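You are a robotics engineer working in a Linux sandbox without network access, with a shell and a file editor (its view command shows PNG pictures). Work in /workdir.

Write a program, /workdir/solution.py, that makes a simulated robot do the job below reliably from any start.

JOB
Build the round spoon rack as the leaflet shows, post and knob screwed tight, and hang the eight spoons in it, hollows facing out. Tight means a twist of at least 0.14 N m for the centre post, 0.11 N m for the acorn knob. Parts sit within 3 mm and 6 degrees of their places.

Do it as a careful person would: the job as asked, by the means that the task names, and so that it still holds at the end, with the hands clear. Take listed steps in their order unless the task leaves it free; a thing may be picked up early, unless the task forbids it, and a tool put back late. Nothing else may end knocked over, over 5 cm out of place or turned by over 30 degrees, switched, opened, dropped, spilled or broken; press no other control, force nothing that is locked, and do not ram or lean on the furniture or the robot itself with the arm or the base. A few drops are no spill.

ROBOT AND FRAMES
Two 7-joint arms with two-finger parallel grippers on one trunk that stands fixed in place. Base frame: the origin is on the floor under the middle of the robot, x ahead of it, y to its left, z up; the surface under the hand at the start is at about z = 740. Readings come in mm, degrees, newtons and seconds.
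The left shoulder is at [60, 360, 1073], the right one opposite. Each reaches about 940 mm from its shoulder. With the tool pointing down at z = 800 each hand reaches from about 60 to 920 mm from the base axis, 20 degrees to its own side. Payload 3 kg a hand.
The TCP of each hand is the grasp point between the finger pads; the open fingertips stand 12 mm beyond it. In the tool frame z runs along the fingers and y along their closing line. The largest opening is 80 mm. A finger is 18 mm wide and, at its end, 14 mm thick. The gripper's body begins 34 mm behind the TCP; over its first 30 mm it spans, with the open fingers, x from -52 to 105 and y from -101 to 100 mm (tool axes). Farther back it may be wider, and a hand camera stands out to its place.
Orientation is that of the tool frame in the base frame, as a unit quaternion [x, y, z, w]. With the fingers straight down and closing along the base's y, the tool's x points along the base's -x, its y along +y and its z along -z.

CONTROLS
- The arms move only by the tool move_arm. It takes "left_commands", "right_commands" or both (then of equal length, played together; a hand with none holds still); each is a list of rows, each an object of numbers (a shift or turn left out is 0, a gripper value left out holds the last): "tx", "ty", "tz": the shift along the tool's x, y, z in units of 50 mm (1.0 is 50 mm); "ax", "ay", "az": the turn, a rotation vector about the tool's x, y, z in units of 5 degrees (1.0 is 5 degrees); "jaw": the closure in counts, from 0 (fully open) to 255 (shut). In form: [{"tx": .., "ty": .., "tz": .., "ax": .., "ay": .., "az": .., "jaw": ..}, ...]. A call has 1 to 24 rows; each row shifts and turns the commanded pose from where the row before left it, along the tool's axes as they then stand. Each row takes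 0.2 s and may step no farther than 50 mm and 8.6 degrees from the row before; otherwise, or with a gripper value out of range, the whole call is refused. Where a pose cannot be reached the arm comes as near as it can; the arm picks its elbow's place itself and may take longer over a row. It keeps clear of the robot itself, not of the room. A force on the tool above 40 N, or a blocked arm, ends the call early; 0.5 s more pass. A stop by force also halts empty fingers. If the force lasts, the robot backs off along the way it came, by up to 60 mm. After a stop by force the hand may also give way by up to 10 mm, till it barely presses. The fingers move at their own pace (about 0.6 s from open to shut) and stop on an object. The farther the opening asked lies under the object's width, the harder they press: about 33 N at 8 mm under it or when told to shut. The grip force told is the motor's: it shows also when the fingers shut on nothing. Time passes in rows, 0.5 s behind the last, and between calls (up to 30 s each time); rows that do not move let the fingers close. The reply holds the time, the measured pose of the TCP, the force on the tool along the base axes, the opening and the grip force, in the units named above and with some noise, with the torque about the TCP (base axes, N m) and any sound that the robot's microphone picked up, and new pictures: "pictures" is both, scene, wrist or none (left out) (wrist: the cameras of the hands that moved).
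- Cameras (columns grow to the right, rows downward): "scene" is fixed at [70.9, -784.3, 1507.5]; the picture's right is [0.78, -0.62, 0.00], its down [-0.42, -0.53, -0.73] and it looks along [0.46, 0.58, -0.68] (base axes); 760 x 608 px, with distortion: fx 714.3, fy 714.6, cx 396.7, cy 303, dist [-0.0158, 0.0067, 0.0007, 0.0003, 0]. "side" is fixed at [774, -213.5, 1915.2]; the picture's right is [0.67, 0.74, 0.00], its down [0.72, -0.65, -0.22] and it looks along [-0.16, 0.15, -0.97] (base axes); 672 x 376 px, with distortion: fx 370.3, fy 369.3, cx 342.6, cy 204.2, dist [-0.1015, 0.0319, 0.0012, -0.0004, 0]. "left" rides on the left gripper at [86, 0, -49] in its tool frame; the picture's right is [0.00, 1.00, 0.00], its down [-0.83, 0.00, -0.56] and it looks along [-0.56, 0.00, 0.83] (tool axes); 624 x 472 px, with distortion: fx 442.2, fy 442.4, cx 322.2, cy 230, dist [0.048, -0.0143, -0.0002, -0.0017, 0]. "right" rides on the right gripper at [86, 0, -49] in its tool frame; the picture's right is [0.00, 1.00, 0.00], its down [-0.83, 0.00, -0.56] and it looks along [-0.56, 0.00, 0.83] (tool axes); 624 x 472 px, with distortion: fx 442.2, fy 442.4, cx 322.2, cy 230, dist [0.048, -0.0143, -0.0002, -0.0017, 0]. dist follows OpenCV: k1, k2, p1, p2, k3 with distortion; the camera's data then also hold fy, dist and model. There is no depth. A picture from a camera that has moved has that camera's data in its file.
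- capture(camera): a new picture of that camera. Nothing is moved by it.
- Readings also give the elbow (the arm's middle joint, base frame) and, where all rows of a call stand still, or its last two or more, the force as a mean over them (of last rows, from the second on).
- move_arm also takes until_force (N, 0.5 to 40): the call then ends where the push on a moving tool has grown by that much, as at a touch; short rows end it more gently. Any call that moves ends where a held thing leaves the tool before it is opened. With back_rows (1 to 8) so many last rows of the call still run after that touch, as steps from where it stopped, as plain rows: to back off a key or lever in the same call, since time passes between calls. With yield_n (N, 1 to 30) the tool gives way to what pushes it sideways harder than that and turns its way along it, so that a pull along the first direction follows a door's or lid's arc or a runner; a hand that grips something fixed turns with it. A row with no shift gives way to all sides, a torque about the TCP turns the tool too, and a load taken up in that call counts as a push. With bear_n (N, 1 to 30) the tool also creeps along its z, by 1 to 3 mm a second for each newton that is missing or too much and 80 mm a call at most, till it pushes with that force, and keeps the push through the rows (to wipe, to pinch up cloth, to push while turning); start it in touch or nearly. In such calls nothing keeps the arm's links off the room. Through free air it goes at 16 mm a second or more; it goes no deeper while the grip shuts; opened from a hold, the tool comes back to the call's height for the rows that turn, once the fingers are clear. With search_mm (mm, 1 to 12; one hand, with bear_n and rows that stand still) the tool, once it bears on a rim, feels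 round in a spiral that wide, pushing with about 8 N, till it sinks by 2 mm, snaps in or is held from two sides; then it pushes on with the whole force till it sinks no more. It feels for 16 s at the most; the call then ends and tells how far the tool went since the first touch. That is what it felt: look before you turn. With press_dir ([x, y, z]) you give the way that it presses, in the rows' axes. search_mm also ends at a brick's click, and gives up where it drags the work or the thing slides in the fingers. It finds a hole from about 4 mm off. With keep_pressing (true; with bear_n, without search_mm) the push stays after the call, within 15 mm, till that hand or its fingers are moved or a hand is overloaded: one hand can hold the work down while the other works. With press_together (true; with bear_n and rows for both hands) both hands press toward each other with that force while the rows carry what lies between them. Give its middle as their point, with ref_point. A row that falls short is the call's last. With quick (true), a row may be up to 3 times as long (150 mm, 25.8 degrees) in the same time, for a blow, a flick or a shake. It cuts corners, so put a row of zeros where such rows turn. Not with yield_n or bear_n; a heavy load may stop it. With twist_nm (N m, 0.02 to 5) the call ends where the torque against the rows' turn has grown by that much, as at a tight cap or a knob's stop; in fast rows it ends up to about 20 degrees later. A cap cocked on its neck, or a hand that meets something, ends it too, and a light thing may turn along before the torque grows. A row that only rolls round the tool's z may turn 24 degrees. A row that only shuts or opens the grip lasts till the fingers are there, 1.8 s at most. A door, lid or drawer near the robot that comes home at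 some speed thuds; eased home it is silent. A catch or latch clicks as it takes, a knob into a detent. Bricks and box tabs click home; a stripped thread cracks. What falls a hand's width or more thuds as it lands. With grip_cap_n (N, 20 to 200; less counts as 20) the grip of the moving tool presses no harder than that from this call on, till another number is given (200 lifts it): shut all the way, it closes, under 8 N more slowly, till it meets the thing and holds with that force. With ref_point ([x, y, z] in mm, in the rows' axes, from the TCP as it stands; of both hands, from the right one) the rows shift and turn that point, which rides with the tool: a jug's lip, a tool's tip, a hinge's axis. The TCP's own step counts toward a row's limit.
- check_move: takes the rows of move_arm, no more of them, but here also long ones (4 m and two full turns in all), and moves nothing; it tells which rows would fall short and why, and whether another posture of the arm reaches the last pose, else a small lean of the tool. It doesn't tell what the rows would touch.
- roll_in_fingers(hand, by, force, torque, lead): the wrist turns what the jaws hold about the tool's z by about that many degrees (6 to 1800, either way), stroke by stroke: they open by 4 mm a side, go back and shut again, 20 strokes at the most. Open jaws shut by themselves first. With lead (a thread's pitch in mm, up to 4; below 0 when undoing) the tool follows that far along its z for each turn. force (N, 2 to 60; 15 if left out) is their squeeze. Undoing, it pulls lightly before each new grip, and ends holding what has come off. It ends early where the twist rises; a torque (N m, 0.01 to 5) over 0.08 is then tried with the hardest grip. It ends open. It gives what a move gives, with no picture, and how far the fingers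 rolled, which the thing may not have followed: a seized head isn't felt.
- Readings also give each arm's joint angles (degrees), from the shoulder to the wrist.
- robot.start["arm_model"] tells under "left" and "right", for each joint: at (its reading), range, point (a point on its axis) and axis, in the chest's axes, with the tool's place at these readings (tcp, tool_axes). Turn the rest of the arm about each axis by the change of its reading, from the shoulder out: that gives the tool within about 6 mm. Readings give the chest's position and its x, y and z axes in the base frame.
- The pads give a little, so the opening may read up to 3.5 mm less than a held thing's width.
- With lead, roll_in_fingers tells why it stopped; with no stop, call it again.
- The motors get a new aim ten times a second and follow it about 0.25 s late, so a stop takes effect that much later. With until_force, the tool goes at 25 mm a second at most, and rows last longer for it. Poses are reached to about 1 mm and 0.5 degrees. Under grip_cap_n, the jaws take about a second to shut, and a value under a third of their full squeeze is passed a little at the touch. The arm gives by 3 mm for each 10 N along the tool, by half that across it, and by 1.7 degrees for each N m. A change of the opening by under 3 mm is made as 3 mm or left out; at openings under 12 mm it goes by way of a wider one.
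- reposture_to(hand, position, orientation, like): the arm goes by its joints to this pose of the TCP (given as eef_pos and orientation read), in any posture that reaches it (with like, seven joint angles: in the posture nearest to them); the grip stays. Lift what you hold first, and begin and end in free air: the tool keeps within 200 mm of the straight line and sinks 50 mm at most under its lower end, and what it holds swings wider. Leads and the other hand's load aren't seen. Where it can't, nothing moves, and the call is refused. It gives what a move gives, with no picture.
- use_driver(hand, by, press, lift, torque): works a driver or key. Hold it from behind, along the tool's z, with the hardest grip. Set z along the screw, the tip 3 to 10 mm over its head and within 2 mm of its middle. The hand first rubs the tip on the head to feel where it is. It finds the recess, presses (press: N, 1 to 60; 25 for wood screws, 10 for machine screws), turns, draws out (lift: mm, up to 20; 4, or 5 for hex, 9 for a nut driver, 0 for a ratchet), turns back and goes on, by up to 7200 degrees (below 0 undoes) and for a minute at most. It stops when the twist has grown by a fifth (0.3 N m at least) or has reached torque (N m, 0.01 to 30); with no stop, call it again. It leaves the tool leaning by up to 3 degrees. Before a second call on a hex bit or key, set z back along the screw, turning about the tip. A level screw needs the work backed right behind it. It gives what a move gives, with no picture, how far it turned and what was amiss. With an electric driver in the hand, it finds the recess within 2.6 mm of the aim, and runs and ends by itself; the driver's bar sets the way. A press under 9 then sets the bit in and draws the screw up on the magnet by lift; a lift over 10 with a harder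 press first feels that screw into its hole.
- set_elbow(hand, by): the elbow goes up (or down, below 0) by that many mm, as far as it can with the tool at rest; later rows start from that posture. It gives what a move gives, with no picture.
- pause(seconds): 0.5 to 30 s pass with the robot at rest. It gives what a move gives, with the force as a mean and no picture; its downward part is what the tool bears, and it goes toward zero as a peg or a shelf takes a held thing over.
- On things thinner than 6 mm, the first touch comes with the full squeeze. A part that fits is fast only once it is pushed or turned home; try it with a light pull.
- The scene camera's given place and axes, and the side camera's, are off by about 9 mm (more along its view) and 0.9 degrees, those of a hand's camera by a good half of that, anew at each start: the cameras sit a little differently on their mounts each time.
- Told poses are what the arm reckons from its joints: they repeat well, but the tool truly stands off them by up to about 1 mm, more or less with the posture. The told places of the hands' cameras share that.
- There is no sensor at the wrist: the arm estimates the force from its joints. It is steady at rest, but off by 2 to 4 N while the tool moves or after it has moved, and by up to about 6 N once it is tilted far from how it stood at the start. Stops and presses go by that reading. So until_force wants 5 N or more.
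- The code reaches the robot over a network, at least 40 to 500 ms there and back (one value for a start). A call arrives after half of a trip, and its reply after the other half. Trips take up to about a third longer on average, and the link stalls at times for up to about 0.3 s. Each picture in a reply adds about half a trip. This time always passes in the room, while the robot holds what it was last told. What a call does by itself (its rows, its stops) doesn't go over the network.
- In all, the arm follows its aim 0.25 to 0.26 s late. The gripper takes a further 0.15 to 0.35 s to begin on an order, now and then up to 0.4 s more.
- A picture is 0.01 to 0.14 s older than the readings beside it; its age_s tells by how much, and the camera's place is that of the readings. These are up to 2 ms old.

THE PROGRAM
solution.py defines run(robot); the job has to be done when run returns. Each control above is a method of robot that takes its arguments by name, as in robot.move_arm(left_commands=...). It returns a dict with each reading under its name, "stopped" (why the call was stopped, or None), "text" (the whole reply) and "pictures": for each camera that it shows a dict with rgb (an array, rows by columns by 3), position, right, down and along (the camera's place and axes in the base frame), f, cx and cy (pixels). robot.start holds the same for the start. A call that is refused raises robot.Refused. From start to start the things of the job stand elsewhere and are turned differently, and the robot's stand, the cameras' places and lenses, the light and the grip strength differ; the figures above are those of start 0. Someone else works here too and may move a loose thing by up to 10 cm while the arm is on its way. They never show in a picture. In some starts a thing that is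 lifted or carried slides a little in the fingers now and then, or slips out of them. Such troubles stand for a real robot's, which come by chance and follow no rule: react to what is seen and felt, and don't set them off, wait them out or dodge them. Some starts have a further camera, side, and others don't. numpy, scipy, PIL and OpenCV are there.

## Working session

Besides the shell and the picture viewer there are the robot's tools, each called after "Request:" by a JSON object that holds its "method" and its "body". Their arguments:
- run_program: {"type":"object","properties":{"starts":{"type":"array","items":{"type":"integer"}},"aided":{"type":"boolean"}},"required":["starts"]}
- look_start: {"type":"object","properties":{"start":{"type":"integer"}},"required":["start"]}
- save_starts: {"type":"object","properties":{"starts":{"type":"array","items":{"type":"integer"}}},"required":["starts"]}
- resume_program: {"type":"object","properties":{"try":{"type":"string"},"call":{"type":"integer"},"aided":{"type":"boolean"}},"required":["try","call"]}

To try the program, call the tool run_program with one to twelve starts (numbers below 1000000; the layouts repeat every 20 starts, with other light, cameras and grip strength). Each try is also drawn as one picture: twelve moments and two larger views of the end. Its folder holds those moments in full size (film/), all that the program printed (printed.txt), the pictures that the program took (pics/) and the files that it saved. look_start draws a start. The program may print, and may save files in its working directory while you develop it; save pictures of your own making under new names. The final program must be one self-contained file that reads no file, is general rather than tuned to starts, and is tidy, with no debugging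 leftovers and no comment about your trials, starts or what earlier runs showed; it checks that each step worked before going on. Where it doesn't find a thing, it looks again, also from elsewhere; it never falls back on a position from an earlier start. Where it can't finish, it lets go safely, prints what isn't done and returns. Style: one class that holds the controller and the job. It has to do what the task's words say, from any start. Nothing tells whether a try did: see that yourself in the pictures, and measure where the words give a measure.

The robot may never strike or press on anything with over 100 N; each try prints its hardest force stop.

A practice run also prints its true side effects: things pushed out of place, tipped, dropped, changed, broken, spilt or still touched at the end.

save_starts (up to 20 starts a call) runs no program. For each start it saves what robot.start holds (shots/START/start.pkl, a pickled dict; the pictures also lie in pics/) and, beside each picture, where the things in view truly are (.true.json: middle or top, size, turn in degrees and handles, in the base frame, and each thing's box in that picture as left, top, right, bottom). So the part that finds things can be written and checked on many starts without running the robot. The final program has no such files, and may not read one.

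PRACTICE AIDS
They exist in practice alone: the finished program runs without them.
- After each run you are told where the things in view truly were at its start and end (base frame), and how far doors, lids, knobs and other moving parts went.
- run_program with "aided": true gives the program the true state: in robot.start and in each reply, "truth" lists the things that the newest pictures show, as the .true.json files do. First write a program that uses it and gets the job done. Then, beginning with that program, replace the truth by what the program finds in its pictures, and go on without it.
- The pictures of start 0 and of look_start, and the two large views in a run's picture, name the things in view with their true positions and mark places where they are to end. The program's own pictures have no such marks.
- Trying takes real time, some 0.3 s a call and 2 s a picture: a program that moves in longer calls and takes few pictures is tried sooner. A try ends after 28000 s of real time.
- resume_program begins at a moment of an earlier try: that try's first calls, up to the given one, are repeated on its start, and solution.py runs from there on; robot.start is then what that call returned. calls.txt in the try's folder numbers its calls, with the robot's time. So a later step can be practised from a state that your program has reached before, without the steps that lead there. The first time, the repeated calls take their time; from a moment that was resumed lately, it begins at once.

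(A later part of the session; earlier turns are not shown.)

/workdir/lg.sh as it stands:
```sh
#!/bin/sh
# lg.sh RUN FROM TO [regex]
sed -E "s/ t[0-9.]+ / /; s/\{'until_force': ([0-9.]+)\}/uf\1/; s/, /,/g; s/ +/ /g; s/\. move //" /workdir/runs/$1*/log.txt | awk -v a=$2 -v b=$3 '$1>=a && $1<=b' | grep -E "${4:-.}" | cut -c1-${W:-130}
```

Request:
{"method": "run_program", "body": {"starts": [120,121,122,123,124,125,126,127,128,129,130,138]}}

```text
start 120: the program ran to its end; ended at 532 s after 268 calls; force stops 0; side effects: rack knob is still touched; picture: runs/048_start120/film.png
truly, at the start (base frame, mm): spoon rack foot middle [692.0, -95.0, 819.0], turned 74.0 degrees; large spoon wheel middle [703.0, -312.0, 753.0], turned -96.0 degrees; small crown wheel middle [563.0, -565.0, 751.0], turned 16.0 degrees; boxwood spindle middle [498.0, -210.0, 784.0], turned -99.0 degrees; boxwood spindle middle [491.0, -252.0, 784.0], turned -99.0 degrees; boxwood spindle middle [484.0, -293.0, 784.0], turned -99.0 degrees; boxwood spindle middle [478.0, -335.0, 784.0], turned -99.0 degrees; boxwood spindle middle [541.0, -218.0, 784.0], turned -99.0 degrees; boxwood spindle middle [535.0, -259.0, 784.0], turned -99.0 degrees; boxwood spindle middle [528.0, -300.0, 784.0], turned -99.0 degrees; boxwood spindle middle [521.0, -342.0, 784.0], turned -99.0 degrees; boxwood spoon middle [529.0, 280.0, 756.0], turned -81.0 degrees; boxwood spoon middle [538.0, 223.0, 756.0], turned -81.0 degrees; boxwood spoon middle [547.0, 165.0, 756.0], turned -81.0 degrees; boxwood spoon middle [555.0, 108.0, 756.0], turned -81.0 degrees; boxwood spoon middle [853.0, 296.0, 756.0], turned -127.0 degrees
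truly, at the end (base frame, mm): spoon rack foot middle [692.0, -95.0, 819.0], turned 74.0 degrees; large spoon wheel middle [703.0, -312.0, 753.0], turned -96.0 degrees; small crown wheel middle [563.0, -565.0, 751.0], turned 16.0 degrees; boxwood spindle middle [498.0, -210.0, 784.0], turned -99.0 degrees; boxwood spindle middle [491.0, -252.0, 784.0], turned -99.0 degrees; boxwood spindle middle [484.0, -293.0, 784.0], turned -99.0 degrees; boxwood spindle middle [478.0, -335.0, 784.0], turned -99.0 degrees; boxwood spindle middle [541.0, -218.0, 784.0], turned -99.0 degrees; boxwood spindle middle [535.0, -259.0, 784.0], turned -99.0 degrees; boxwood spindle middle [528.0, -300.0, 784.0], turned -99.0 degrees; boxwood spindle middle [521.0, -342.0, 784.0], turned -99.0 degrees; boxwood spoon middle [529.0, 280.0, 756.0], turned -81.0 degrees; boxwood spoon middle [538.0, 223.0, 756.0], turned -81.0 degrees; boxwood spoon middle [547.0, 165.0, 756.0], turned -81.0 degrees; boxwood spoon middle [555.0, 108.0, 756.0], turned -81.0 degrees; boxwood spoon middle [853.0, 296.0, 756.0], turned -127.0 degrees
Trouble: the knob met something on the table.
Trouble: the knob met something on the table.
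Trouble: the knob met something on the table.
Trouble: the knob met something on the table.
Trouble: the knob met something on the table.
Trouble: the knob met something on the table.
Trouble: the knob met something on the table.
Trouble: the knob met something on the table.
Trouble: the knob met something on the table.
Trouble: the knob met something on the table.
Trouble: the knob met something on the table.
Not done: set the large wheel on the foot; start the centre post; tighten the centre post; set the spindles; press the crown on; start the knob; tighten the knob; hang the spoons.

start 121: the program ran to its end; ended at 1707 s after 1103 calls; force stops 0; side effects: none; picture: runs/048_start121/film.png
truly, at the start (base frame, mm): spoon rack foot middle [470.0, -24.0, 819.0], turned -86.0 degrees; large spoon wheel middle [524.0, -319.0, 753.0], turned 176.0 degrees; small crown wheel middle [364.0, -527.0, 751.0], turned 109.0 degrees; boxwood spindle middle [301.0, -222.0, 784.0], turned -93.0 degrees; boxwood spindle middle [299.0, -264.0, 784.0], turned -93.0 degrees; boxwood spindle middle [297.0, -306.0, 784.0], turned -93.0 degrees; boxwood spindle middle [295.0, -348.0, 784.0], turned -93.0 degrees; boxwood spindle middle [345.0, -224.0, 784.0], turned -93.0 degrees; boxwood spindle middle [343.0, -266.0, 784.0], turned -93.0 degrees; boxwood spindle middle [341.0, -308.0, 784.0], turned -93.0 degrees; boxwood spindle middle [339.0, -350.0, 784.0], turned -93.0 degrees; boxwood spoon middle [360.0, 290.0, 756.0], turned -88.0 degrees; boxwood spoon middle [361.0, 232.0, 756.0], turned -88.0 degrees; boxwood spoon middle [363.0, 175.0, 756.0], turned -88.0 degrees; boxwood spoon middle [365.0, 117.0, 756.0], turned -88.0 degrees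; boxwood spoon middle [565.0, 310.0, 756.0], turned -96.0 degrees
truly, at the end (base frame, mm): spoon rack foot middle [474.0, -30.0, 819.0], turned -102.0 degrees; large spoon wheel middle [475.0, -30.0, 878.0], turned -168.0 degrees; small crown wheel middle [474.0, -30.0, 944.0], turned -168.0 degrees; boxwood spindle middle [466.0, -79.0, 905.0], turned 80.0 degrees; boxwood spindle middle [503.0, -71.0, 905.0], turned -99.0 degrees; boxwood spindle middle [524.0, -39.0, 905.0], turned -50.0 degrees; boxwood spindle middle [515.0, -1.0, 905.0], turned 147.0 degrees; boxwood spindle middle [483.0, 19.0, 905.0], turned 178.0 degrees; boxwood spindle middle [446.0, 11.0, 905.0], turned 148.0 degrees; boxwood spindle middle [425.0, -21.0, 905.0], turned 112.0 degrees; boxwood spindle middle [434.0, -59.0, 905.0], turned 159.0 degrees; boxwood spoon middle [542.0, -73.0, 863.0], turned 57.0 degrees; boxwood spoon middle [518.0, 37.0, 863.0], turned 148.0 degrees; boxwood spoon middle [408.0, 13.0, 863.0], turned -123.0 degrees; boxwood spoon middle [432.0, -98.0, 863.0], turned -33.0 degrees; boxwood spoon middle [492.0, -108.0, 863.0], turned 12.0 degrees
The rack is built and its eight spoons hang in it.

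start 122: the program ran to its end; ended at 1694 s after 1090 calls; force stops 0; side effects: none; picture: runs/048_start122/film.png
truly, at the start (base frame, mm): spoon rack foot middle [483.0, -96.0, 819.0], turned 69.0 degrees; large spoon wheel middle [519.0, -311.0, 753.0], turned -90.0 degrees; small crown wheel middle [459.0, -504.0, 751.0], turned -105.0 degrees; boxwood spindle middle [320.0, -229.0, 784.0], turned -81.0 degrees; boxwood spindle middle [327.0, -271.0, 784.0], turned -81.0 degrees; boxwood spindle middle [333.0, -312.0, 784.0], turned -81.0 degrees; boxwood spindle middle [340.0, -354.0, 784.0], turned -81.0 degrees; boxwood spindle middle [364.0, -222.0, 784.0], turned -81.0 degrees; boxwood spindle middle [370.0, -264.0, 784.0], turned -81.0 degrees; boxwood spindle middle [377.0, -305.0, 784.0], turned -81.0 degrees; boxwood spindle middle [383.0, -347.0, 784.0], turned -81.0 degrees; boxwood spoon middle [367.0, 342.0, 756.0], turned -102.0 degrees; boxwood spoon middle [355.0, 285.0, 756.0], turned -102.0 degrees; boxwood spoon middle [343.0, 228.0, 756.0], turned -102.0 degrees; boxwood spoon middle [331.0, 171.0, 756.0], turned -102.0 degrees; boxwood spoon middle [584.0, 327.0, 756.0], turned -88.0 degrees
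truly, at the end (base frame, mm): spoon rack foot middle [483.0, -94.0, 819.0], turned 48.0 degrees; large spoon wheel middle [483.0, -94.0, 878.0], turned -74.0 degrees; small crown wheel middle [483.0, -94.0, 944.0], turned -29.0 degrees; boxwood spindle middle [533.0, -100.0, 905.0], turned 38.0 degrees; boxwood spindle middle [514.0, -133.0, 905.0], turned 142.0 degrees; boxwood spindle middle [477.0, -144.0, 905.0], turned 96.0 degrees; boxwood spindle middle [444.0, -125.0, 905.0], turned -143.0 degrees; boxwood spindle middle [433.0, -88.0, 905.0], turned -67.0 degrees; boxwood spindle middle [452.0, -55.0, 905.0], turned 160.0 degrees; boxwood spindle middle [489.0, -45.0, 905.0], turned 129.0 degrees; boxwood spindle middle [522.0, -63.0, 905.0], turned -151.0 degrees; boxwood spoon middle [406.0, -116.0, 863.0], turned -74.0 degrees; boxwood spoon middle [505.0, -172.0, 863.0], turned 16.0 degrees; boxwood spoon middle [560.0, -72.0, 863.0], turned 106.0 degrees; boxwood spoon middle [461.0, -17.0, 863.0], turned -164.0 degrees; boxwood spoon middle [444.0, -164.0, 863.0], turned -31.0 degrees
Trouble: the post slipped out of the left hand.
Trouble: the spindle slipped out of the right hand.
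The rack is built and its eight spoons hang in it.

start 123: the program ran to its end; ended at 2256 s after 1434 calls; force stops 0; side effects: none; picture: runs/048_start123/film.png
truly, at the start (base frame, mm): spoon rack foot middle [657.0, -112.0, 819.0], turned 20.0 degrees; large spoon wheel middle [734.0, -339.0, 753.0], turned -89.0 degrees; small crown wheel middle [499.0, -542.0, 751.0], turned -122.0 degrees; boxwood spindle middle [453.0, -224.0, 784.0], turned -101.0 degrees; boxwood spindle middle [446.0, -265.0, 784.0], turned -101.0 degrees; boxwood spindle middle [438.0, -307.0, 784.0], turned -101.0 degrees; boxwood spindle middle [430.0, -348.0, 784.0], turned -101.0 degrees; boxwood spindle middle [497.0, -232.0, 784.0], turned -101.0 degrees; boxwood spindle middle [489.0, -273.0, 784.0], turned -101.0 degrees; boxwood spindle middle [481.0, -315.0, 784.0], turned -101.0 degrees; boxwood spindle middle [473.0, -356.0, 784.0], turned -101.0 degrees; boxwood spoon middle [489.0, 322.0, 756.0], turned -81.0 degrees; boxwood spoon middle [498.0, 265.0, 756.0], turned -81.0 degrees; boxwood spoon middle [507.0, 207.0, 756.0], turned -81.0 degrees; boxwood spoon middle [516.0, 150.0, 756.0], turned -81.0 degrees; boxwood spoon middle [705.0, 276.0, 756.0], turned -94.0 degrees
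truly, at the end (base frame, mm): spoon rack foot middle [658.0, -112.0, 819.0], turned 1.0 degrees; large spoon wheel middle [658.0, -111.0, 878.0], turned -74.0 degrees; small crown wheel middle [658.0, -111.0, 944.0], turned -30.0 degrees; boxwood spindle middle [619.0, -142.0, 905.0], turned -40.0 degrees; boxwood spindle middle [652.0, -161.0, 905.0], turned 5.0 degrees; boxwood spindle middle [689.0, -150.0, 905.0], turned 50.0 degrees; boxwood spindle middle [708.0, -117.0, 905.0], turned 49.0 degrees; boxwood spindle middle [698.0, -80.0, 905.0], turned 95.0 degrees; boxwood spindle middle [664.0, -61.0, 905.0], turned 139.0 degrees; boxwood spindle middle [628.0, -72.0, 905.0], turned 173.0 degrees; boxwood spindle middle [608.0, -105.0, 905.0], turned -88.0 degrees; boxwood spoon middle [728.0, -151.0, 863.0], turned 61.0 degrees; boxwood spoon middle [735.0, -89.0, 863.0], turned 107.0 degrees; boxwood spoon middle [619.0, -181.0, 863.0], turned -29.0 degrees; boxwood spoon middle [588.0, -72.0, 863.0], turned -119.0 degrees; boxwood spoon middle [680.0, -188.0, 863.0], turned 16.0 degrees
Trouble: the wheel slipped out of the right hand.
Trouble: the crown slipped out of the right hand.
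Trouble: the crown slipped out of the right hand.
Trouble: the spoon slipped out of the right hand.
Trouble: the left hand missed the spoon.
The rack is built and its eight spoons hang in it.

start 124: the program ran to its end; ended at 1653 s after 1019 calls; force stops 1, the hardest at 40 N; side effects: none; picture: runs/048_start124/film.png
truly, at the start (base frame, mm): spoon rack foot middle [597.0, -12.0, 819.0], turned 65.0 degrees; large spoon wheel middle [636.0, -330.0, 753.0], turned -89.0 degrees; small crown wheel middle [434.0, -450.0, 751.0], turned -78.0 degrees; boxwood spindle middle [401.0, -143.0, 784.0], turned -102.0 degrees; boxwood spindle middle [393.0, -184.0, 784.0], turned -102.0 degrees; boxwood spindle middle [384.0, -225.0, 784.0], turned -102.0 degrees; boxwood spindle middle [376.0, -266.0, 784.0], turned -102.0 degrees; boxwood spindle middle [444.0, -152.0, 784.0], turned -102.0 degrees; boxwood spindle middle [436.0, -193.0, 784.0], turned -102.0 degrees; boxwood spindle middle [428.0, -234.0, 784.0], turned -102.0 degrees; boxwood spindle middle [419.0, -275.0, 784.0], turned -102.0 degrees; boxwood spoon middle [443.0, 309.0, 756.0], turned -90.0 degrees; boxwood spoon middle [443.0, 251.0, 756.0], turned -90.0 degrees; boxwood spoon middle [443.0, 193.0, 756.0], turned -90.0 degrees; boxwood spoon middle [443.0, 135.0, 756.0], turned -90.0 degrees; boxwood spoon middle [660.0, 299.0, 756.0], turned -89.0 degrees
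truly, at the end (base frame, mm): spoon rack foot middle [608.0, -11.0, 819.0], turned 53.0 degrees; large spoon wheel middle [608.0, -11.0, 878.0], turned -69.0 degrees; small crown wheel middle [608.0, -11.0, 944.0], turned 20.0 degrees; boxwood spindle middle [607.0, -61.0, 905.0], turned -39.0 degrees; boxwood spindle middle [642.0, -47.0, 905.0], turned 55.0 degrees; boxwood spindle middle [658.0, -12.0, 905.0], turned 98.0 degrees; boxwood spindle middle [644.0, 24.0, 905.0], turned 85.0 degrees; boxwood spindle middle [610.0, 40.0, 905.0], turned 136.0 degrees; boxwood spindle middle [574.0, 26.0, 905.0], turned 160.0 degrees; boxwood spindle middle [558.0, -9.0, 905.0], turned -69.0 degrees; boxwood spoon middle [575.0, -83.0, 863.0], turned -24.0 degrees; boxwood spoon middle [683.0, 17.0, 863.0], turned 111.0 degrees; boxwood spoon middle [641.0, 62.0, 863.0], turned 156.0 degrees; boxwood spoon middle [580.0, 65.0, 863.0], turned -159.0 degrees; boxwood spoon middle [533.0, -39.0, 863.0], turned -69.0 degrees; boxwood spoon middle [681.0, -43.0, 863.0], turned 68.0 degrees
The rack is built and its eight spoons hang in it.

start 125: the program ran to its end; ended at 1768 s after 1140 calls; force stops 0; side effects: none; picture: runs/048_start125/film.png
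truly, at the start (base frame, mm): spoon rack foot middle [580.0, -60.0, 819.0], turned -173.0 degrees; large spoon wheel middle [613.0, -296.0, 753.0], turned 87.0 degrees; small crown wheel middle [418.0, -485.0, 751.0], turned -79.0 degrees; boxwood spindle middle [418.0, -191.0, 784.0], turned -92.0 degrees; boxwood spindle middle [417.0, -233.0, 784.0], turned -92.0 degrees; boxwood spindle middle [415.0, -275.0, 784.0], turned -92.0 degrees; boxwood spindle middle [414.0, -317.0, 784.0], turned -92.0 degrees; boxwood spindle middle [462.0, -193.0, 784.0], turned -92.0 degrees; boxwood spindle middle [461.0, -235.0, 784.0], turned -92.0 degrees; boxwood spindle middle [459.0, -277.0, 784.0], turned -92.0 degrees; boxwood spindle middle [458.0, -319.0, 784.0], turned -92.0 degrees; boxwood spoon middle [461.0, 232.0, 756.0], turned -91.0 degrees; boxwood spoon middle [460.0, 174.0, 756.0], turned -91.0 degrees; boxwood spoon middle [459.0, 116.0, 756.0], turned -91.0 degrees; boxwood spoon middle [457.0, 58.0, 756.0], turned -91.0 degrees; boxwood spoon middle [646.0, 302.0, 756.0], turned -90.0 degrees
truly, at the end (base frame, mm): spoon rack foot middle [584.0, -60.0, 819.0], turned 164.0 degrees; large spoon wheel middle [585.0, -60.0, 878.0], turned 92.0 degrees; small crown wheel middle [585.0, -60.0, 944.0], turned 2.0 degrees; boxwood spindle middle [564.0, -14.0, 905.0], turned 159.0 degrees; boxwood spindle middle [538.0, -42.0, 905.0], turned -86.0 degrees; boxwood spindle middle [539.0, -80.0, 905.0], turned -52.0 degrees; boxwood spoon middle [530.0, -118.0, 863.0], turned -43.0 degrees; boxwood spoon middle [582.0, 20.0, 863.0], turned -178.0 degrees; boxwood spoon middle [526.0, -6.0, 863.0], turned -133.0 degrees; boxwood spoon middle [588.0,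 -140.0, 863.0], turned 2.0 degrees; boxwood spoon middle [643.0, -114.0, 863.0], turned 47.0 degrees; boxwood spoon middle [665.0, -56.0, 863.0], turned 92.0 degrees; boxwood spoon middle [639.0, -1.0, 863.0], turned 137.0 degrees; boxwood spoon middle [505.0, -63.0, 863.0], turned -88.0 degrees; acorn knob middle [584.0, -60.0, 975.0], turned -157.0 degrees
Trouble: the right hand finds no way to [608. 200. 978.].
Trouble: the right hand finds no way to [604. 196. 979.].
The rack is built and its eight spoons hang in it.

start 126: the program ran to its end; ended at 1793 s after 1069 calls; force stops 0; side effects: none; picture: runs/048_start126/film.png
truly, at the start (base frame, mm): spoon rack foot middle [554.0, -174.0, 819.0], turned 5.0 degrees; large spoon wheel middle [642.0, -373.0, 753.0], turned -87.0 degrees; small crown wheel middle [472.0, -562.0, 751.0], turned -87.0 degrees; boxwood spindle middle [371.0, -187.0, 784.0], turned -91.0 degrees; boxwood spindle middle [371.0, -228.0, 784.0], turned -91.0 degrees; boxwood spindle middle [370.0, -270.0, 784.0], turned -91.0 degrees; boxwood spindle middle [369.0, -312.0, 784.0], turned -91.0 degrees; boxwood spindle middle [415.0, -187.0, 784.0], turned -91.0 degrees; boxwood spindle middle [415.0, -229.0, 784.0], turned -91.0 degrees; boxwood spindle middle [414.0, -271.0, 784.0], turned -91.0 degrees; boxwood spindle middle [413.0, -313.0, 784.0], turned -91.0 degrees; boxwood spoon middle [464.0, 276.0, 756.0], turned -92.0 degrees; boxwood spoon middle [463.0, 218.0, 756.0], turned -92.0 degrees; boxwood spoon middle [461.0, 160.0, 756.0], turned -92.0 degrees; boxwood spoon middle [460.0, 102.0, 756.0], turned -92.0 degrees; boxwood spoon middle [650.0, 262.0, 756.0], turned -95.0 degrees
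truly, at the end (base frame, mm): spoon rack foot middle [553.0, -168.0, 819.0], turned -3.0 degrees; large spoon wheel middle [554.0, -168.0, 878.0], turned -70.0 degrees; small crown wheel middle [554.0, -168.0, 944.0], turned -25.0 degrees; boxwood spindle middle [517.0, -202.0, 905.0], turned -30.0 degrees; boxwood spindle middle [552.0, -218.0, 905.0], turned 15.0 degrees; boxwood spindle middle [588.0, -205.0, 905.0], turned 68.0 degrees; boxwood spindle middle [604.0, -170.0, 905.0], turned 117.0 degrees; boxwood spindle middle [590.0, -134.0, 905.0], turned 117.0 degrees; boxwood spindle middle [555.0, -118.0, 905.0], turned 133.0 degrees; boxwood spindle middle [504.0, -166.0, 905.0], turned -113.0 degrees; boxwood spindle middle [520.0, -131.0, 905.0], turned -116.0 degrees; boxwood spoon middle [478.0, -196.0, 863.0], turned -70.0 degrees; boxwood spoon middle [582.0, -243.0, 863.0], turned 21.0 degrees; boxwood spoon middle [629.0, -140.0, 863.0], turned 111.0 degrees; boxwood spoon middle [526.0, -93.0, 863.0], turned -159.0 degrees; boxwood spoon middle [521.0, -241.0, 863.0], turned -25.0 degrees
Trouble: the knob is not where it was.
The rack is built and its eight spoons hang in it.

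start 127: the program ran to its end; ended at 1734 s after 1085 calls; force stops 0; side effects: none; picture: runs/048_start127/film.png
truly, at the start (base frame, mm): spoon rack foot middle [554.0, 41.0, 819.0], turned 16.0 degrees; large spoon wheel middle [658.0, -277.0, 753.0], turned 6.0 degrees; small crown wheel middle [449.0, -402.0, 751.0], turned 92.0 degrees; boxwood spindle middle [428.0, -133.0, 784.0], turned -87.0 degrees; boxwood spindle middle [430.0, -175.0, 784.0], turned -87.0 degrees; boxwood spindle middle [432.0, -217.0, 784.0], turned -87.0 degrees; boxwood spindle middle [435.0, -259.0, 784.0], turned -87.0 degrees; boxwood spindle middle [472.0, -131.0, 784.0], turned -87.0 degrees; boxwood spindle middle [474.0, -173.0, 784.0], turned -87.0 degrees; boxwood spindle middle [476.0, -214.0, 784.0], turned -87.0 degrees; boxwood spindle middle [479.0, -256.0, 784.0], turned -87.0 degrees; boxwood spoon middle [390.0, 379.0, 756.0], turned -87.0 degrees; boxwood spoon middle [393.0, 321.0, 756.0], turned -87.0 degrees; boxwood spoon middle [396.0, 263.0, 756.0], turned -87.0 degrees; boxwood spoon middle [399.0, 205.0, 756.0], turned -87.0 degrees; boxwood spoon middle [567.0, 368.0, 756.0], turned -87.0 degrees
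truly, at the end (base frame, mm): spoon rack foot middle [560.0, 54.0, 819.0], turned 1.0 degrees; large spoon wheel middle [561.0, 54.0, 878.0], turned 21.0 degrees; small crown wheel middle [560.0, 54.0, 944.0], turned 156.0 degrees; boxwood spindle middle [611.0, 53.0, 905.0], turned 72.0 degrees; boxwood spindle middle [595.0, 18.0, 905.0], turned 26.0 degrees; boxwood spindle middle [560.0, 4.0, 905.0], turned 21.0 degrees; boxwood spindle middle [524.0, 20.0, 905.0], turned -25.0 degrees; boxwood spindle middle [510.0, 56.0, 905.0], turned -81.0 degrees; boxwood spindle middle [526.0, 91.0, 905.0], turned 159.0 degrees; boxwood spindle middle [562.0, 104.0, 905.0], turned 148.0 degrees; boxwood spindle middle [597.0, 89.0, 905.0], turned 158.0 degrees; boxwood spoon middle [528.0, -20.0, 863.0], turned -24.0 degrees; boxwood spoon middle [590.0, -20.0, 863.0], turned 21.0 degrees; boxwood spoon middle [635.0, 83.0, 863.0], turned 112.0 degrees; boxwood spoon middle [532.0, 129.0, 863.0], turned -159.0 degrees; boxwood spoon middle [486.0, 25.0, 863.0], turned -69.0 degrees
The rack is built and its eight spoons hang in it.

start 128: the program ran to its end; ended at 1980 s after 1024 calls; force stops 0; side effects: none; picture: runs/048_start128/film.png
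truly, at the start (base frame, mm): spoon rack foot middle [622.0, -39.0, 819.0], turned -109.0 degrees; large spoon wheel middle [609.0, -308.0, 753.0], turned -89.0 degrees; small crown wheel middle [467.0, -556.0, 751.0], turned -28.0 degrees; boxwood spindle middle [404.0, -218.0, 784.0], turned -88.0 degrees; boxwood spindle middle [406.0, -260.0, 784.0], turned -88.0 degrees; boxwood spindle middle [407.0, -302.0, 784.0], turned -88.0 degrees; boxwood spindle middle [408.0, -344.0, 784.0], turned -88.0 degrees; boxwood spindle middle [448.0, -217.0, 784.0], turned -88.0 degrees; boxwood spindle middle [450.0, -259.0, 784.0], turned -88.0 degrees; boxwood spindle middle [451.0, -301.0, 784.0], turned -88.0 degrees; boxwood spindle middle [452.0, -343.0, 784.0], turned -88.0 degrees; boxwood spoon middle [435.0, 267.0, 756.0], turned -82.0 degrees; boxwood spoon middle [443.0, 210.0, 756.0], turned -82.0 degrees; boxwood spoon middle [452.0, 152.0, 756.0], turned -82.0 degrees; boxwood spoon middle [460.0, 95.0, 756.0], turned -82.0 degrees; boxwood spoon middle [704.0, 292.0, 756.0], turned -105.0 degrees
truly, at the end (base frame, mm): spoon rack foot middle [626.0, -42.0, 819.0], turned -141.0 degrees; large spoon wheel middle [626.0, -42.0, 878.0], turned -86.0 degrees; boxwood spindle middle [673.0, -58.0, 905.0], turned 53.0 degrees; boxwood spindle middle [648.0, -87.0, 905.0], turned 48.0 degrees; boxwood spindle middle [609.0, -89.0, 905.0], turned 2.0 degrees; boxwood spindle middle [581.0, -64.0, 905.0], turned -70.0 degrees; boxwood spindle middle [578.0, -26.0, 905.0], turned -174.0 degrees; boxwood spindle middle [604.0, 3.0, 905.0], turned 159.0 degrees; boxwood spindle middle [642.0, 6.0, 905.0], turned 145.0 degrees; boxwood spindle middle [671.0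, -20.0, 905.0], turned 141.0 degrees; boxwood spoon middle [706.0, -37.0, 863.0], turned 95.0 degrees; boxwood spoon middle [621.0, 38.0, 863.0], turned -176.0 degrees; boxwood spoon middle [546.0, -47.0, 863.0], turned -88.0 degrees; boxwood spoon middle [566.0, 11.0, 863.0], turned -132.0 degrees; boxwood spoon middle [687.0, -95.0, 863.0], turned 49.0 degrees; boxwood spoon middle [631.0, -122.0, 863.0], turned 3.0 degrees
Trouble: the spoon does not go down into its slot.
Trouble: the spoon does not go down into its slot.
The rack is built and its eight spoons hang in it.

start 129: the program ran to its end; ended at 1187 s after 692 calls; force stops 0; side effects: none; picture: runs/048_start129/film.png
truly, at the start (base frame, mm): spoon rack foot middle [565.0, -205.0, 819.0], turned -170.0 degrees; large spoon wheel middle [570.0, -456.0, 753.0], turned -85.0 degrees; small crown wheel middle [380.0, -566.0, 751.0], turned -86.0 degrees; boxwood spindle middle [352.0, -329.0, 784.0], turned -80.0 degrees; boxwood spindle middle [359.0, -370.0, 784.0], turned -80.0 degrees; boxwood spindle middle [367.0, -412.0, 784.0], turned -80.0 degrees; boxwood spindle middle [374.0, -453.0, 784.0], turned -80.0 degrees; boxwood spindle middle [396.0, -321.0, 784.0], turned -80.0 degrees; boxwood spindle middle [403.0, -363.0, 784.0], turned -80.0 degrees; boxwood spindle middle [410.0, -404.0, 784.0], turned -80.0 degrees; boxwood spindle middle [417.0, -446.0, 784.0], turned -80.0 degrees; boxwood spoon middle [413.0, 228.0, 756.0], turned -96.0 degrees; boxwood spoon middle [407.0, 170.0, 756.0], turned -96.0 degrees; boxwood spoon middle [401.0, 112.0, 756.0], turned -96.0 degrees; boxwood spoon middle [394.0, 55.0, 756.0], turned -96.0 degrees; boxwood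 spoon middle [618.0, 180.0, 756.0], turned -97.0 degrees
truly, at the end (base frame, mm): spoon rack foot middle [560.0, -203.0, 819.0], turned 73.0 degrees; large spoon wheel middle [559.0, -202.0, 878.0], turned 179.0 degrees; small crown wheel middle [380.0, -566.0, 751.0], turned -86.0 degrees; boxwood spindle middle [563.0, -271.0, 884.0], turned -134.0 degrees; boxwood spindle middle [513.0, -221.0, 905.0], turned -79.0 degrees; boxwood spindle middle [514.0, -182.0, 905.0], turned -33.0 degrees; boxwood spindle middle [542.0, -156.0, 905.0], turned -129.0 degrees; boxwood spindle middle [579.0, -156.0, 905.0], turned 97.0 degrees; boxwood spindle middle [606.0, -184.0, 905.0], turned 99.0 degrees; boxwood spindle middle [606.0, -222.0, 905.0], turned 55.0 degrees; boxwood spindle middle [578.0, -249.0, 905.0], turned 55.0 degrees; boxwood spoon middle [413.0, 228.0, 756.0], turned -96.0 degrees; boxwood spoon middle [407.0, 170.0, 756.0], turned -96.0 degrees; boxwood spoon middle [401.0, 112.0, 756.0], turned -96.0 degrees; boxwood spoon middle [394.0, 55.0, 756.0], turned -96.0 degrees; boxwood spoon middle [618.0, 180.0, 756.0], turned -97.0 degrees
Trouble: the left hand missed the post.
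Trouble: the post is not where it was.
Trouble: a spindle is missing from the wheel.
Trouble: no spindle is to be seen.
Trouble: no spindle is to be seen.
Trouble: no spindle is to be seen.
Trouble: no spindle is to be seen.
Trouble: no spindle is to be seen.
Trouble: no spindle is to be seen.
Trouble: no spindle is to be seen.
Trouble: no spindle is to be seen.
Trouble: no spindle is to be seen.
Not done: set the spindles; press the crown on; start the knob; tighten the knob; hang the spoons; turn the rack back.

start 130: the program ran to its end; ended at 1657 s after 1078 calls; force stops 0; side effects: none; picture: runs/048_start130/film.png
truly, at the start (base frame, mm): spoon rack foot middle [616.0, -17.0, 819.0], turned -25.0 degrees; large spoon wheel middle [596.0, -239.0, 753.0], turned -167.0 degrees; small crown wheel middle [462.0, -543.0, 751.0], turned 151.0 degrees; boxwood spindle middle [370.0, -240.0, 784.0], turned -89.0 degrees; boxwood spindle middle [371.0, -282.0, 784.0], turned -89.0 degrees; boxwood spindle middle [372.0, -324.0, 784.0], turned -89.0 degrees; boxwood spindle middle [372.0, -366.0, 784.0], turned -89.0 degrees; boxwood spindle middle [414.0, -239.0, 784.0], turned -89.0 degrees; boxwood spindle middle [415.0, -281.0, 784.0], turned -89.0 degrees; boxwood spindle middle [416.0, -323.0, 784.0], turned -89.0 degrees; boxwood spindle middle [416.0, -365.0, 784.0], turned -89.0 degrees; boxwood spoon middle [441.0, 344.0, 756.0], turned -83.0 degrees; boxwood spoon middle [448.0, 286.0, 756.0], turned -83.0 degrees; boxwood spoon middle [456.0, 229.0, 756.0], turned -83.0 degrees; boxwood spoon middle [463.0, 171.0, 756.0], turned -83.0 degrees; boxwood spoon middle [647.0, 293.0, 756.0], turned -93.0 degrees
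truly, at the end (base frame, mm): spoon rack foot middle [629.0, -19.0, 819.0], turned -33.0 degrees; large spoon wheel middle [630.0, -19.0, 878.0], turned -158.0 degrees; small crown wheel middle [629.0, -19.0, 944.0], turned -113.0 degrees; boxwood spindle middle [680.0, -20.0, 905.0], turned 71.0 degrees; boxwood spindle middle [665.0, -55.0, 905.0], turned 68.0 degrees; boxwood spindle middle [629.0, -69.0, 905.0], turned 21.0 degrees; boxwood spindle middle [594.0, -54.0, 905.0], turned 18.0 degrees; boxwood spindle middle [580.0, -19.0, 905.0], turned -51.0 degrees; boxwood spindle middle [595.0, 16.0, 905.0], turned 176.0 degrees; boxwood spindle middle [630.0, 31.0, 905.0], turned 163.0 degrees; boxwood spindle middle [665.0, 16.0, 905.0], turned 158.0 degrees; boxwood spoon middle [659.0, -94.0, 863.0], turned 21.0 degrees; boxwood spoon middle [704.0, -50.0, 863.0], turned 67.0 degrees; boxwood spoon middle [600.0, 55.0, 863.0], turned -158.0 degrees; boxwood spoon middle [556.0, 12.0, 863.0], turned -113.0 degrees; boxwood spoon middle [704.0, 11.0, 863.0], turned 112.0 degrees
Trouble: the left hand met something on its way down.
Trouble: the knob is not where it was.
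The rack is built and its eight spoons hang in it.

start 138: the program ran to its end; ended at 2230 s after 1145 calls; force stops 0; side effects: none; picture: runs/048_start138/film.png
truly, at the start (base frame, mm): spoon rack foot middle [619.0, 73.0, 819.0], turned 42.0 degrees; large spoon wheel middle [618.0, -170.0, 753.0], turned -90.0 degrees; small crown wheel middle [465.0, -444.0, 751.0], turned 55.0 degrees; boxwood spindle middle [416.0, -69.0, 784.0], turned -89.0 degrees; boxwood spindle middle [417.0, -111.0, 784.0], turned -89.0 degrees; boxwood spindle middle [417.0, -153.0, 784.0], turned -89.0 degrees; boxwood spindle middle [418.0, -195.0, 784.0], turned -89.0 degrees; boxwood spindle middle [460.0, -68.0, 784.0], turned -89.0 degrees; boxwood spindle middle [461.0, -110.0, 784.0], turned -89.0 degrees; boxwood spindle middle [461.0, -152.0, 784.0], turned -89.0 degrees; boxwood spindle middle [462.0, -194.0, 784.0], turned -89.0 degrees; boxwood spoon middle [445.0, 416.0, 756.0], turned -96.0 degrees; boxwood spoon middle [439.0, 358.0, 756.0], turned -96.0 degrees; boxwood spoon middle [432.0, 301.0, 756.0], turned -96.0 degrees; boxwood spoon middle [426.0, 243.0, 756.0], turned -96.0 degrees; boxwood spoon middle [644.0, 390.0, 756.0], turned -93.0 degrees
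truly, at the end (base frame, mm): spoon rack foot middle [628.0, 63.0, 819.0], turned 25.0 degrees; large spoon wheel middle [628.0, 63.0, 878.0], turned -78.0 degrees; small crown wheel middle [628.0, 63.0, 944.0], turned 147.0 degrees; boxwood spindle middle [678.0, 55.0, 905.0], turned 101.0 degrees; boxwood spindle middle [600.0, 104.0, 905.0], turned -156.0 degrees; boxwood spindle middle [637.0, 113.0, 905.0], turned 157.0 degrees; boxwood spindle middle [669.0, 92.0, 905.0], turned 151.0 degrees; boxwood spindle middle [657.0, 22.0, 905.0], turned 55.0 degrees; boxwood spindle middle [619.0, 14.0, 905.0], turned 9.0 degrees; boxwood spindle middle [587.0, 35.0, 905.0], turned -29.0 degrees; boxwood spindle middle [579.0, 72.0, 905.0], turned -124.0 degrees; boxwood spoon middle [696.0, 19.0, 863.0], turned 57.0 degrees; boxwood spoon middle [707.0, 81.0, 863.0], turned 102.0 degrees; boxwood spoon middle [550.0, 47.0, 863.0], turned -78.0 degrees; boxwood spoon middle [561.0, 107.0, 863.0], turned -123.0 degrees; boxwood spoon middle [672.0, 131.0, 863.0], turned 147.0 degrees
Trouble: the crown slipped out of the right hand.
The rack is built and its eight spoons hang in it.
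```

```bash
cd /workdir && W=190 ./lg.sh 048_start120 47 100 | head -90
```

```text
 47 l [549.3,188.5,845.8] F[-1.8,1.3,-2.1] Tz0.02 w46.0 q[14,28,3,112,7,67,13] 
 48 . repo l [543.6,-91.4,857.7] F[-1.6,0.2,0.5] Tz0.08 w46.0 q[38,33,6,107,-19,34,-121] 
 49 . repo l [548.4,-95.2,842.2] F[-1.2,0.8,2.1] Tz0.08 w46.0 q[38,36,6,105,-20,33,-121] 
 51 l [553.5,-95.7,811.8] F[-2.0,2.6,1.4] Tz-0.01 w46.0 q[38,40,6,104,-21,31,-121] 
 51 > home_in left [0.0,0.0,0.0] [562.7,-95.4,758.1] <x0.1 z[10.0,0.0,-56.4]> (14,6)
 52 l [562.8,-95.1,772.5] F[-1.2,0.8,0.1] Tz-0.01 w46.0 q[38,45,5,100,-22,28,-120] uf14 
 53 l [562.8,-95.4,764.2] F[-2.5,-0.8,-0.6] Tz0.06 w46.0 q[38,46,5,100,-22,28,-120] uf14 
 53 < home_in = [562.4,-95.7,758.1]
 54 l [562.5,-96.1,757.8] F[-1.8,-0.3,-0.2] Tz0.07 w46.0 q[38,47,5,100,-22,28,-120] uf10 
 54 > close_on left knob ([565.6,-95.4,756.0],<x0.1 z[-56.7,-0.1,-8.0]>) 3 28 1.50
 55 l [562.5,-96.1,757.9] F[-1.7,-0.4,-0.2] Tz0.08 w27.0 q[38,47,5,100,-22,28,-120] 
 56 l [557.3,-95.3,787.8] F[-2.0,1.7,-0.1] Tz-0.04 w27.0 q[38,43,6,102,-22,29,-120] 
 57 l [550.9,-96.1,821.9] F[-2.9,0.1,-0.5] Tz-0.03 w27.0 q[37,38,7,104,-21,32,-120] 
 57 < pick = True
 57 > hand_over
 58 r [330.5,-559.9,1150.0] F[-0.7,-0.4,0.3] Tz-0.14 w47.9 q[-18,-42,-14,144,-10,78,-27] 
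 58 > present
 59 . repo l [466.3,-46.7,862.0] F[-3.5,0.6,-3.5] Tz0.06 w27.0 q[24,28,13,114,34,54,-125] 
 60 . repo l [638.2,0.0,915.1] F[-5.0,4.9,-4.1] Tz0.45 w27.0 q[7,47,9,94,83,84,-139] 
 60 < present = -105
 61 . repo r [576.0,-378.1,1137.1] F[0.2,-0.3,-0.6] Tz-0.07 w47.9 q[1,-8,-1,118,-6,70,-34] 
 62 . repo r [637.6,-2.3,1002.6] F[0.4,-0.9,1.0] Tz0.08 w47.9 q[26,26,7,92,-3,62,-42] 
 63 r [637.6,-3.2,986.1] F[1.1,-0.8,1.9] Tz0.16 w47.9 q[25,27,7,93,-3,60,-42] 
 63 > home_in right [0.0,0.0,0.0] [637.7,-2.4,942.3] <x-105.0 z[-0.2,0.3,-57.3]> (10,0)
 64 r [637.6,-2.9,953.0] F[1.0,-0.6,2.0] Tz-0.05 w47.9 q[25,30,7,95,-4,56,-41] uf14 
 65 r [637.3,-2.7,942.2] F[0.0,0.1,2.6] Tz-0.01 w47.9 q[25,30,7,95,-4,55,-41] uf14 
 65 < home_in = [638.2,-1.6,942.3]
 65 > close_on right knob ([637.6,-2.2,912.3],<x-105.3 z[0.2,-0.3,57.3]>) 30.00 28
 66 r [637.8,-2.7,944.2] F[0.6,0.6,4.8] Tz-0.09 w0.0 q[25,30,7,95,-4,55,-41] 
 67 r [637.6,-2.5,942.2] F[0.3,-0.1,1.6] Tz0.02 w42.2 q[26,30,7,95,-4,54,-41] 
 67 ! close_on Trouble the right hand missed the knob
 68 r [638.0,-2.0,1011.4] F[-1.2,-1.8,0.0] Tz0.12 w42.2 q[25,26,8,91,-3,63,-41] 
 69 . repo r [575.8,-378.6,1138.6] F[1.1,1.6,0.4] Tz-0.02 w42.2 q[7,-8,-7,118,-6,70,-34] 
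 70 . repo r [329.8,-560.0,1149.8] F[1.8,-0.5,1.3] Tz0.02 w42.2 q[-20,-42,-13,144,-8,77,-28] 
 70 > set_down left
 70 > put_down left [480.0,60.0,740.0] ((1.50,755.50,<x60.0 z[-28.4,-49.1,-8.0]>),(1.00,755.50,<x90.0 z[0.0,-56.7,-8.0]>),(0.50,755.50,<x120.0 z[28.4,-49.1,-8.0]>),(0.00,755.50,<x150.0 z[49.
 71 . repo l [515.7,19.7,845.3] F[-4.7,2.0,-4.6] Tz0.15 w26.6 q[18,34,9,108,39,65,-63] 
 72 . repo l [461.1,36.5,827.6] F[-3.0,2.0,-1.5] Tz-0.16 w26.6 q[28,23,10,127,-4,41,11] 
 73 l [461.9,36.7,784.3] F[-2.4,0.4,-0.7] Tz-0.09 w26.6 q[28,29,10,126,-6,36,12] 
 73 > lower left [461.6,36.3,761.9] 6
 74 l [461.3,36.8,782.0] F[-2.8,1.0,-0.4] Tz-0.05 w26.6 q[28,29,9,126,-6,36,12] uf6 STOP stopped in row 2 (left hand): the force on the tool changed by as much as was asked; the commanded po
 75 l [461.4,37.0,781.4] F[-2.6,1.4,-0.4] Tz-0.02 w26.6 q[28,29,9,126,-6,36,12] uf6 STOP stopped in row 2 (left hand): the force on the tool changed by as much as was asked; the commanded po
 76 l [461.6,35.2,781.6] F[-2.3,1.1,-0.4] Tz-0.03 w26.6 q[29,29,9,126,-6,36,12] 
 76 < lower = 19.70
 76 ! put_down Trouble the knob met something on the table
 76 ! set_down Trouble the knob met something on the table
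 76 ! hand_over Trouble the knob met something on the table
 76 ! fetch Trouble the knob met something on the table
 76 ! upend Trouble the knob met something on the table
 76 ! make_room Trouble the knob met something on the table
 76 ! mount_wheel Trouble the knob met something on the table
 76 > back_off
 76 < attempt = False
 76 wall 340 cpu 50 {'reposture_to': 96,'capture': 26,'move_arm': 44}
 76 > attempt mount_wheel
 76 > mount_wheel
 76 > make_room
 76 > upend knob
 76 > fetch knob
 76 > hand_over
 77 r [329.8,-560.0,1149.9] F[0.7,-0.3,1.7] Tz0.05 w48.3 q[-20,-42,-13,144,-9,77,-28] 
 77 > present
 78 . repo l [497.5,72.2,840.3] F[-1.8,1.7,-3.5] Tz0.0 w26.6 q[20,26,9,119,15,55,-27] 
 79 . repo l [638.0,-0.2,915.1] F[-5.0,6.0,-5.9] Tz0.34 w26.6 q[5,47,12,94,82,83,-139] 
 79 < present = -105
 80 . repo r [576.7,-377.2,1134.6] F[0.4,-0.8,0.1] Tz-0.25 w48.3 q[3,-8,-4,118,-5,70,-35] 
 81 . repo r [637.6,-3.2,1002.9] F[0.6,-0.9,1.5] Tz-0.05 w48.3 q[27,26,6,92,-3,62,-42] 
 82 r [637.7,-3.0,986.8] F[1.2,-1.0,1.3] Tz0.06 w48.3 q[27,27,6,93,-3,60,-42] 
 82 > home_in right [0.0,0.0,0.0] [637.5,-2.4,942.3] <x-105.0 z[-0.1,-0.0,-57.3]> (10,0)
 83 r [637.3,-2.1,952.0] F[0.4,-1.0,3.1] Tz0.09 w48.3 q[27,30,6,95,-3,56,-41] uf14 
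 84 r [637.4,-2.7,942.2] F[0.6,-0.9,1.6] Tz-0.04 w48.3 q[27,30,6,95,-3,54,-41] uf14 
 84 < home_in = [637.7,-2.5,942.3]
 84 > close_on right knob ([637.4,-2.4,912.3],<x-105.3 z[0.1,0.0,57.3]>) 30.00 28
 85 r [637.6,-2.7,943.9] F[1.0,0.2,3.3] Tz-0.11 w0.0 q[27,30,6,95,-3,55,-41] 
 86 r [637.7,-2.9,941.9] F[0.8,-0.5,2.1] Tz-0.05 w41.4 q[27,30,6,95,-4,55,-41] 
 86 ! close_on Trouble the right hand missed the knob
 87 r [638.1,-3.4,1012.2] F[1.7,0.1,-0.4] Tz0.09 w41.4 q[27,26,6,91,-3,63,-42] 
 88 . repo r [575.9,-378.6,1139.5] F[0.2,0.3,1.7] Tz0.08 w41.4 q[3,-8,-3,118,-6,70,-35] 
 89 . repo r [329.1,-560.2,1150.5] F[2.4,0.1,1.7] Tz0.03 w41.4 q[-21,-42,-12,144,-8,78,-28] 
 89 > set_down left
 89 > put_down left [480.0,60.0,740.0] ((1.50,755.50,<x60.0 z[-28.4,-49.1,-8.0]>),(1.00,755.50,<x90.0 z[0.0,-56.7,-8.0]>),(0.50,755.50,<x120.0 z[28.4,-49.1,-8.0]>),(0.00,755.50,<x150.0 z[49.
 90 . repo l [492.8,-1.8,838.8] F[-5.4,2.8,-2.6] Tz0.33 w26.2 q[17,34,13,111,39,61,-62] 
 91 . repo l [461.3,36.6,826.8] F[-2.0,1.2,0.2] Tz-0.01 w26.2 q[26,23,12,127,-5,41,12] 
 92 l [461.8,36.2,783.7] F[-0.8,0.7,-1.4] Tz0.04 w26.2 q[27,29,11,126,-7,36,13] 
 92 > lower left [461.6,36.3,761.9] 6
 93 l [461.6,36.5,781.8] F[-1.9,0.8,-0.9] Tz0.0 w26.2 q[27,29,11,126,-7,36,13] uf6 STOP stopped in row 2 (left hand): the force on the tool changed by as much as was asked; the commanded pos
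 94 l [461.3,36.4,777.0] F[-2.5,0.4,-1.6] Tz-0.08 w24.7 q[27,30,11,125,-7,35,13] uf6 STOP stopped in row 3 (left hand): the force on the tool changed by as much as was asked; the commanded p
 95 l [461.5,36.2,776.2] F[-2.1,-0.5,-2.0] Tz-0.06 w24.7 q[27,30,11,125,-7,35,13] uf6 STOP stopped in row 2 (left hand): the force on the tool changed by as much as was asked; the commanded 
 96 l [461.6,36.2,776.2] F[-2.2,-0.4,-1.5] Tz-0.05 w24.7 q[27,30,11,125,-7,35,13] 
 96 < lower = 14.30
```

```bash
cd /workdir && W=170 ./lg.sh 048_start129 0 500 '> (attempt|close_on|fit_in|straighten)|!|< (insert|see_load|fit_in)|spindle [0-9]' | head -90
```

```text
 0 > attempt survey
 46 > attempt mount_wheel
 54 > close_on left knob ([451.9,-223.3,756.0],<x-64.2 z[-24.7,51.1,-8.0]>) 3 28 1.50
 65 > close_on right knob ([484.6,-1.4,913.1],<x-130.3 z[0.1,0.2,57.3]>) 30.00 28
 86 > close_on left post ([523.2,-72.8,754.0],<x167.9 z[-56.0,12.0,0.0]>) 6 28 1.50
 88 ! close_on Trouble the left hand missed the post
 88 ! grasp Trouble the left hand missed the post
 88 ! pick Trouble the left hand missed the post
 88 ! fetch Trouble the left hand missed the post
 88 ! upend Trouble the left hand missed the post
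 88 ! make_room Trouble the left hand missed the post
 88 ! mount_wheel Trouble the left hand missed the post
 89 > attempt mount_wheel
 95 ! grasp Trouble the post is not where it was
 95 ! pick Trouble the post is not where it was
 95 ! fetch Trouble the post is not where it was
 95 ! upend Trouble the post is not where it was
 95 ! make_room Trouble the post is not where it was
 95 ! mount_wheel Trouble the post is not where it was
 95 > attempt mount_wheel
 102 > close_on left post ([409.6,-88.3,754.0],<x-21.0 z[53.5,-20.6,0.0]>) 6 28 1.50
 113 > close_on right post ([485.6,-2.9,908.3],<x-105.1 z[-0.0,-0.1,57.3]>) 43.00 28
 135 > close_on right wheel ([570.3,-455.8,740.0],<x4.7 z[0.0,0.0,57.3]>) 26 36 1.50
 141 < see_load = {pose=([563.7,-204.9,933.1],<x22.1 z[0.2,0.2,57.3]>) marks=10 outline=0.00 worth=1.00}
 146 < insert = -0.70
 148 > attempt <lambda>
 156 > close_on right post ([343.1,-104.0,740.0],<x180.0 z[0.0,-0.0,57.3]>) 43 28 1.50
 159 > close_on right post ([343.1,-104.0,740.0],<x180.0 z[0.0,-0.0,57.3]>) 43 28
 176 > attempt <lambda>
 245 > attempt mount_spindle
 252 > close_on right spindle ([417.5,-445.9,746.0],<x0.0 z[0.0,0.0,57.3]>) 66 13 1.50
 256 > fit_in ([46.2,19.1,2.0],<x0.0 z[0.0,0.0,57.3]>) 111.31 10.00 20
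 258 < see_load = {pose=([580.9,-248.2,894.1],<x133.8 z[-0.0,-0.0,57.3]>) marks=0 outline=0.96 worth=0.96}
 267 < insert = -1.03
 267 < fit_in = -1.03
 269 > attempt mount_spindle
 277 > close_on right spindle ([409.9,-404.3,746.0],<x0.0 z[0.0,0.0,57.3]>) 66 13 1.50
 282 > fit_in ([19.1,46.2,2.0],<x0.0 z[0.0,0.0,57.3]>) 156.27 10.00 20
 284 < see_load = {pose=([607.6,-221.9,894.5],<x134.3 z[-0.2,-0.2,57.3]>) marks=0 outline=0.96 worth=0.96}
 291 < insert = -1.02
 291 < fit_in = -1.02
 293 > attempt mount_spindle
 301 > close_on right spindle ([402.9,-362.9,746.0],<x0.0 z[0.0,0.0,57.3]>) 66 13 1.50
 306 > fit_in ([-19.1,46.2,2.0],<x0.0 z[0.0,0.0,57.3]>) -159.44 10.00 20
 308 < see_load = {pose=([608.5,-185.7,893.8],<x178.6 z[0.3,-0.3,57.3]>) marks=0 outline=0.97 worth=0.97}
 319 < insert = -0.90
 319 < fit_in = -0.90
 321 > attempt mount_spindle
 329 > close_on right spindle ([395.7,-321.7,746.0],<x0.0 z[0.0,0.0,57.3]>) 66 13 1.50
 334 > fit_in ([-46.2,19.1,2.0],<x0.0 z[0.0,0.0,57.3]>) -160.87 10.00 20
 336 < see_load = {pose=([583.0,-159.9,893.6],<x176.6 z[-0.3,1.0,57.3]>) marks=0 outline=0.97 worth=0.97}
 343 < insert = -0.74
 343 < fit_in = -0.74
 345 > attempt mount_spindle
 353 > close_on right spindle ([374.3,-452.6,746.0],<x0.0 z[0.0,0.0,57.3]>) 66 13 1.50
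 358 > fit_in ([-46.2,-19.1,2.0],<x0.0 z[0.0,0.0,57.3]>) -25.61 10.00 20
 360 < see_load = {pose=([546.7,-157.0,893.8],<x-48.3 z[-0.2,0.5,57.3]>) marks=0 outline=0.97 worth=0.97}
 368 < insert = -4.24
 368 < fit_in = -4.24
 370 > attempt mount_spindle
 378 > close_on right spindle ([366.8,-411.2,746.0],<x0.0 z[0.0,0.0,57.3]>) 66 13 1.50
 382 > fit_in ([-19.1,-46.2,2.0],<x0.0 z[0.0,0.0,57.3]>) 20.01 10.00 20
 384 < see_load = {pose=([519.1,-181.4,893.1],<x42.5 z[-2.1,-0.9,57.3]>) marks=0 outline=0.93 worth=0.93}
 390 < insert = 7.93
 393 < see_load = {pose=([510.7,-185.5,896.2],<x42.7 z[3.5,1.8,57.2]>) marks=0 outline=0.91 worth=0.91}
 403 < insert = -1.54
 403 < fit_in = -1.54
 405 > attempt mount_spindle
 413 > close_on right spindle ([359.9,-369.8,746.0],<x0.0 z[0.0,0.0,57.3]>) 66 13 1.50
 417 > fit_in ([19.1,-46.2,2.0],<x0.0 z[0.0,0.0,57.3]>) -22.31 10.00 20
 419 < see_load = {pose=([515.8,-222.8,893.8],<x-0.1 z[0.3,0.7,57.3]>) marks=0 outline=0.93 worth=0.93}
 426 < insert = -3.11
 426 < fit_in = -3.11
 428 > attempt mount_spindle
 436 > close_on right spindle ([352.3,-328.5,746.0],<x0.0 z[0.0,0.0,57.3]>) 66 13 1.50
 440 > fit_in ([46.2,-19.1,2.0],<x0.0 z[0.0,0.0,57.3]>) -51.61 10.00 20
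 442 < see_load = {pose=([544.3,-251.0,892.6],<x-28.8 z[-1.2,1.7,57.3]>) marks=0 outline=0.84 worth=0.84}
 448 < insert = 7.51
 451 < see_load = {pose=([537.1,-247.8,894.8],<x-28.7 z[1.9,-0.7,57.3]>) marks=0 outline=0.88 worth=0.88}
 460 < insert = 2.24
 460 < fit_in = 2.24
 462 > attempt mount_crown
 465 spindle 0.88 [0.2,-0.3,-0.0]
 465 spindle 0.93 [0.6,0.3,-0.0]
 465 spindle 0.91 [-1.3,-0.7,-0.0]
 465 spindle 0.86 [-0.8,0.4,-0.0]
 465 spindle 0.92 [2.2,-0.5,-0.0]
 465 spindle 0.91 [1.0,1.3,-0.0]
 465 spindle 0.97 [-0.6,-0.2,-0.0]
 465 spindle 0.32 [4.9,1.0,-0.2]
```

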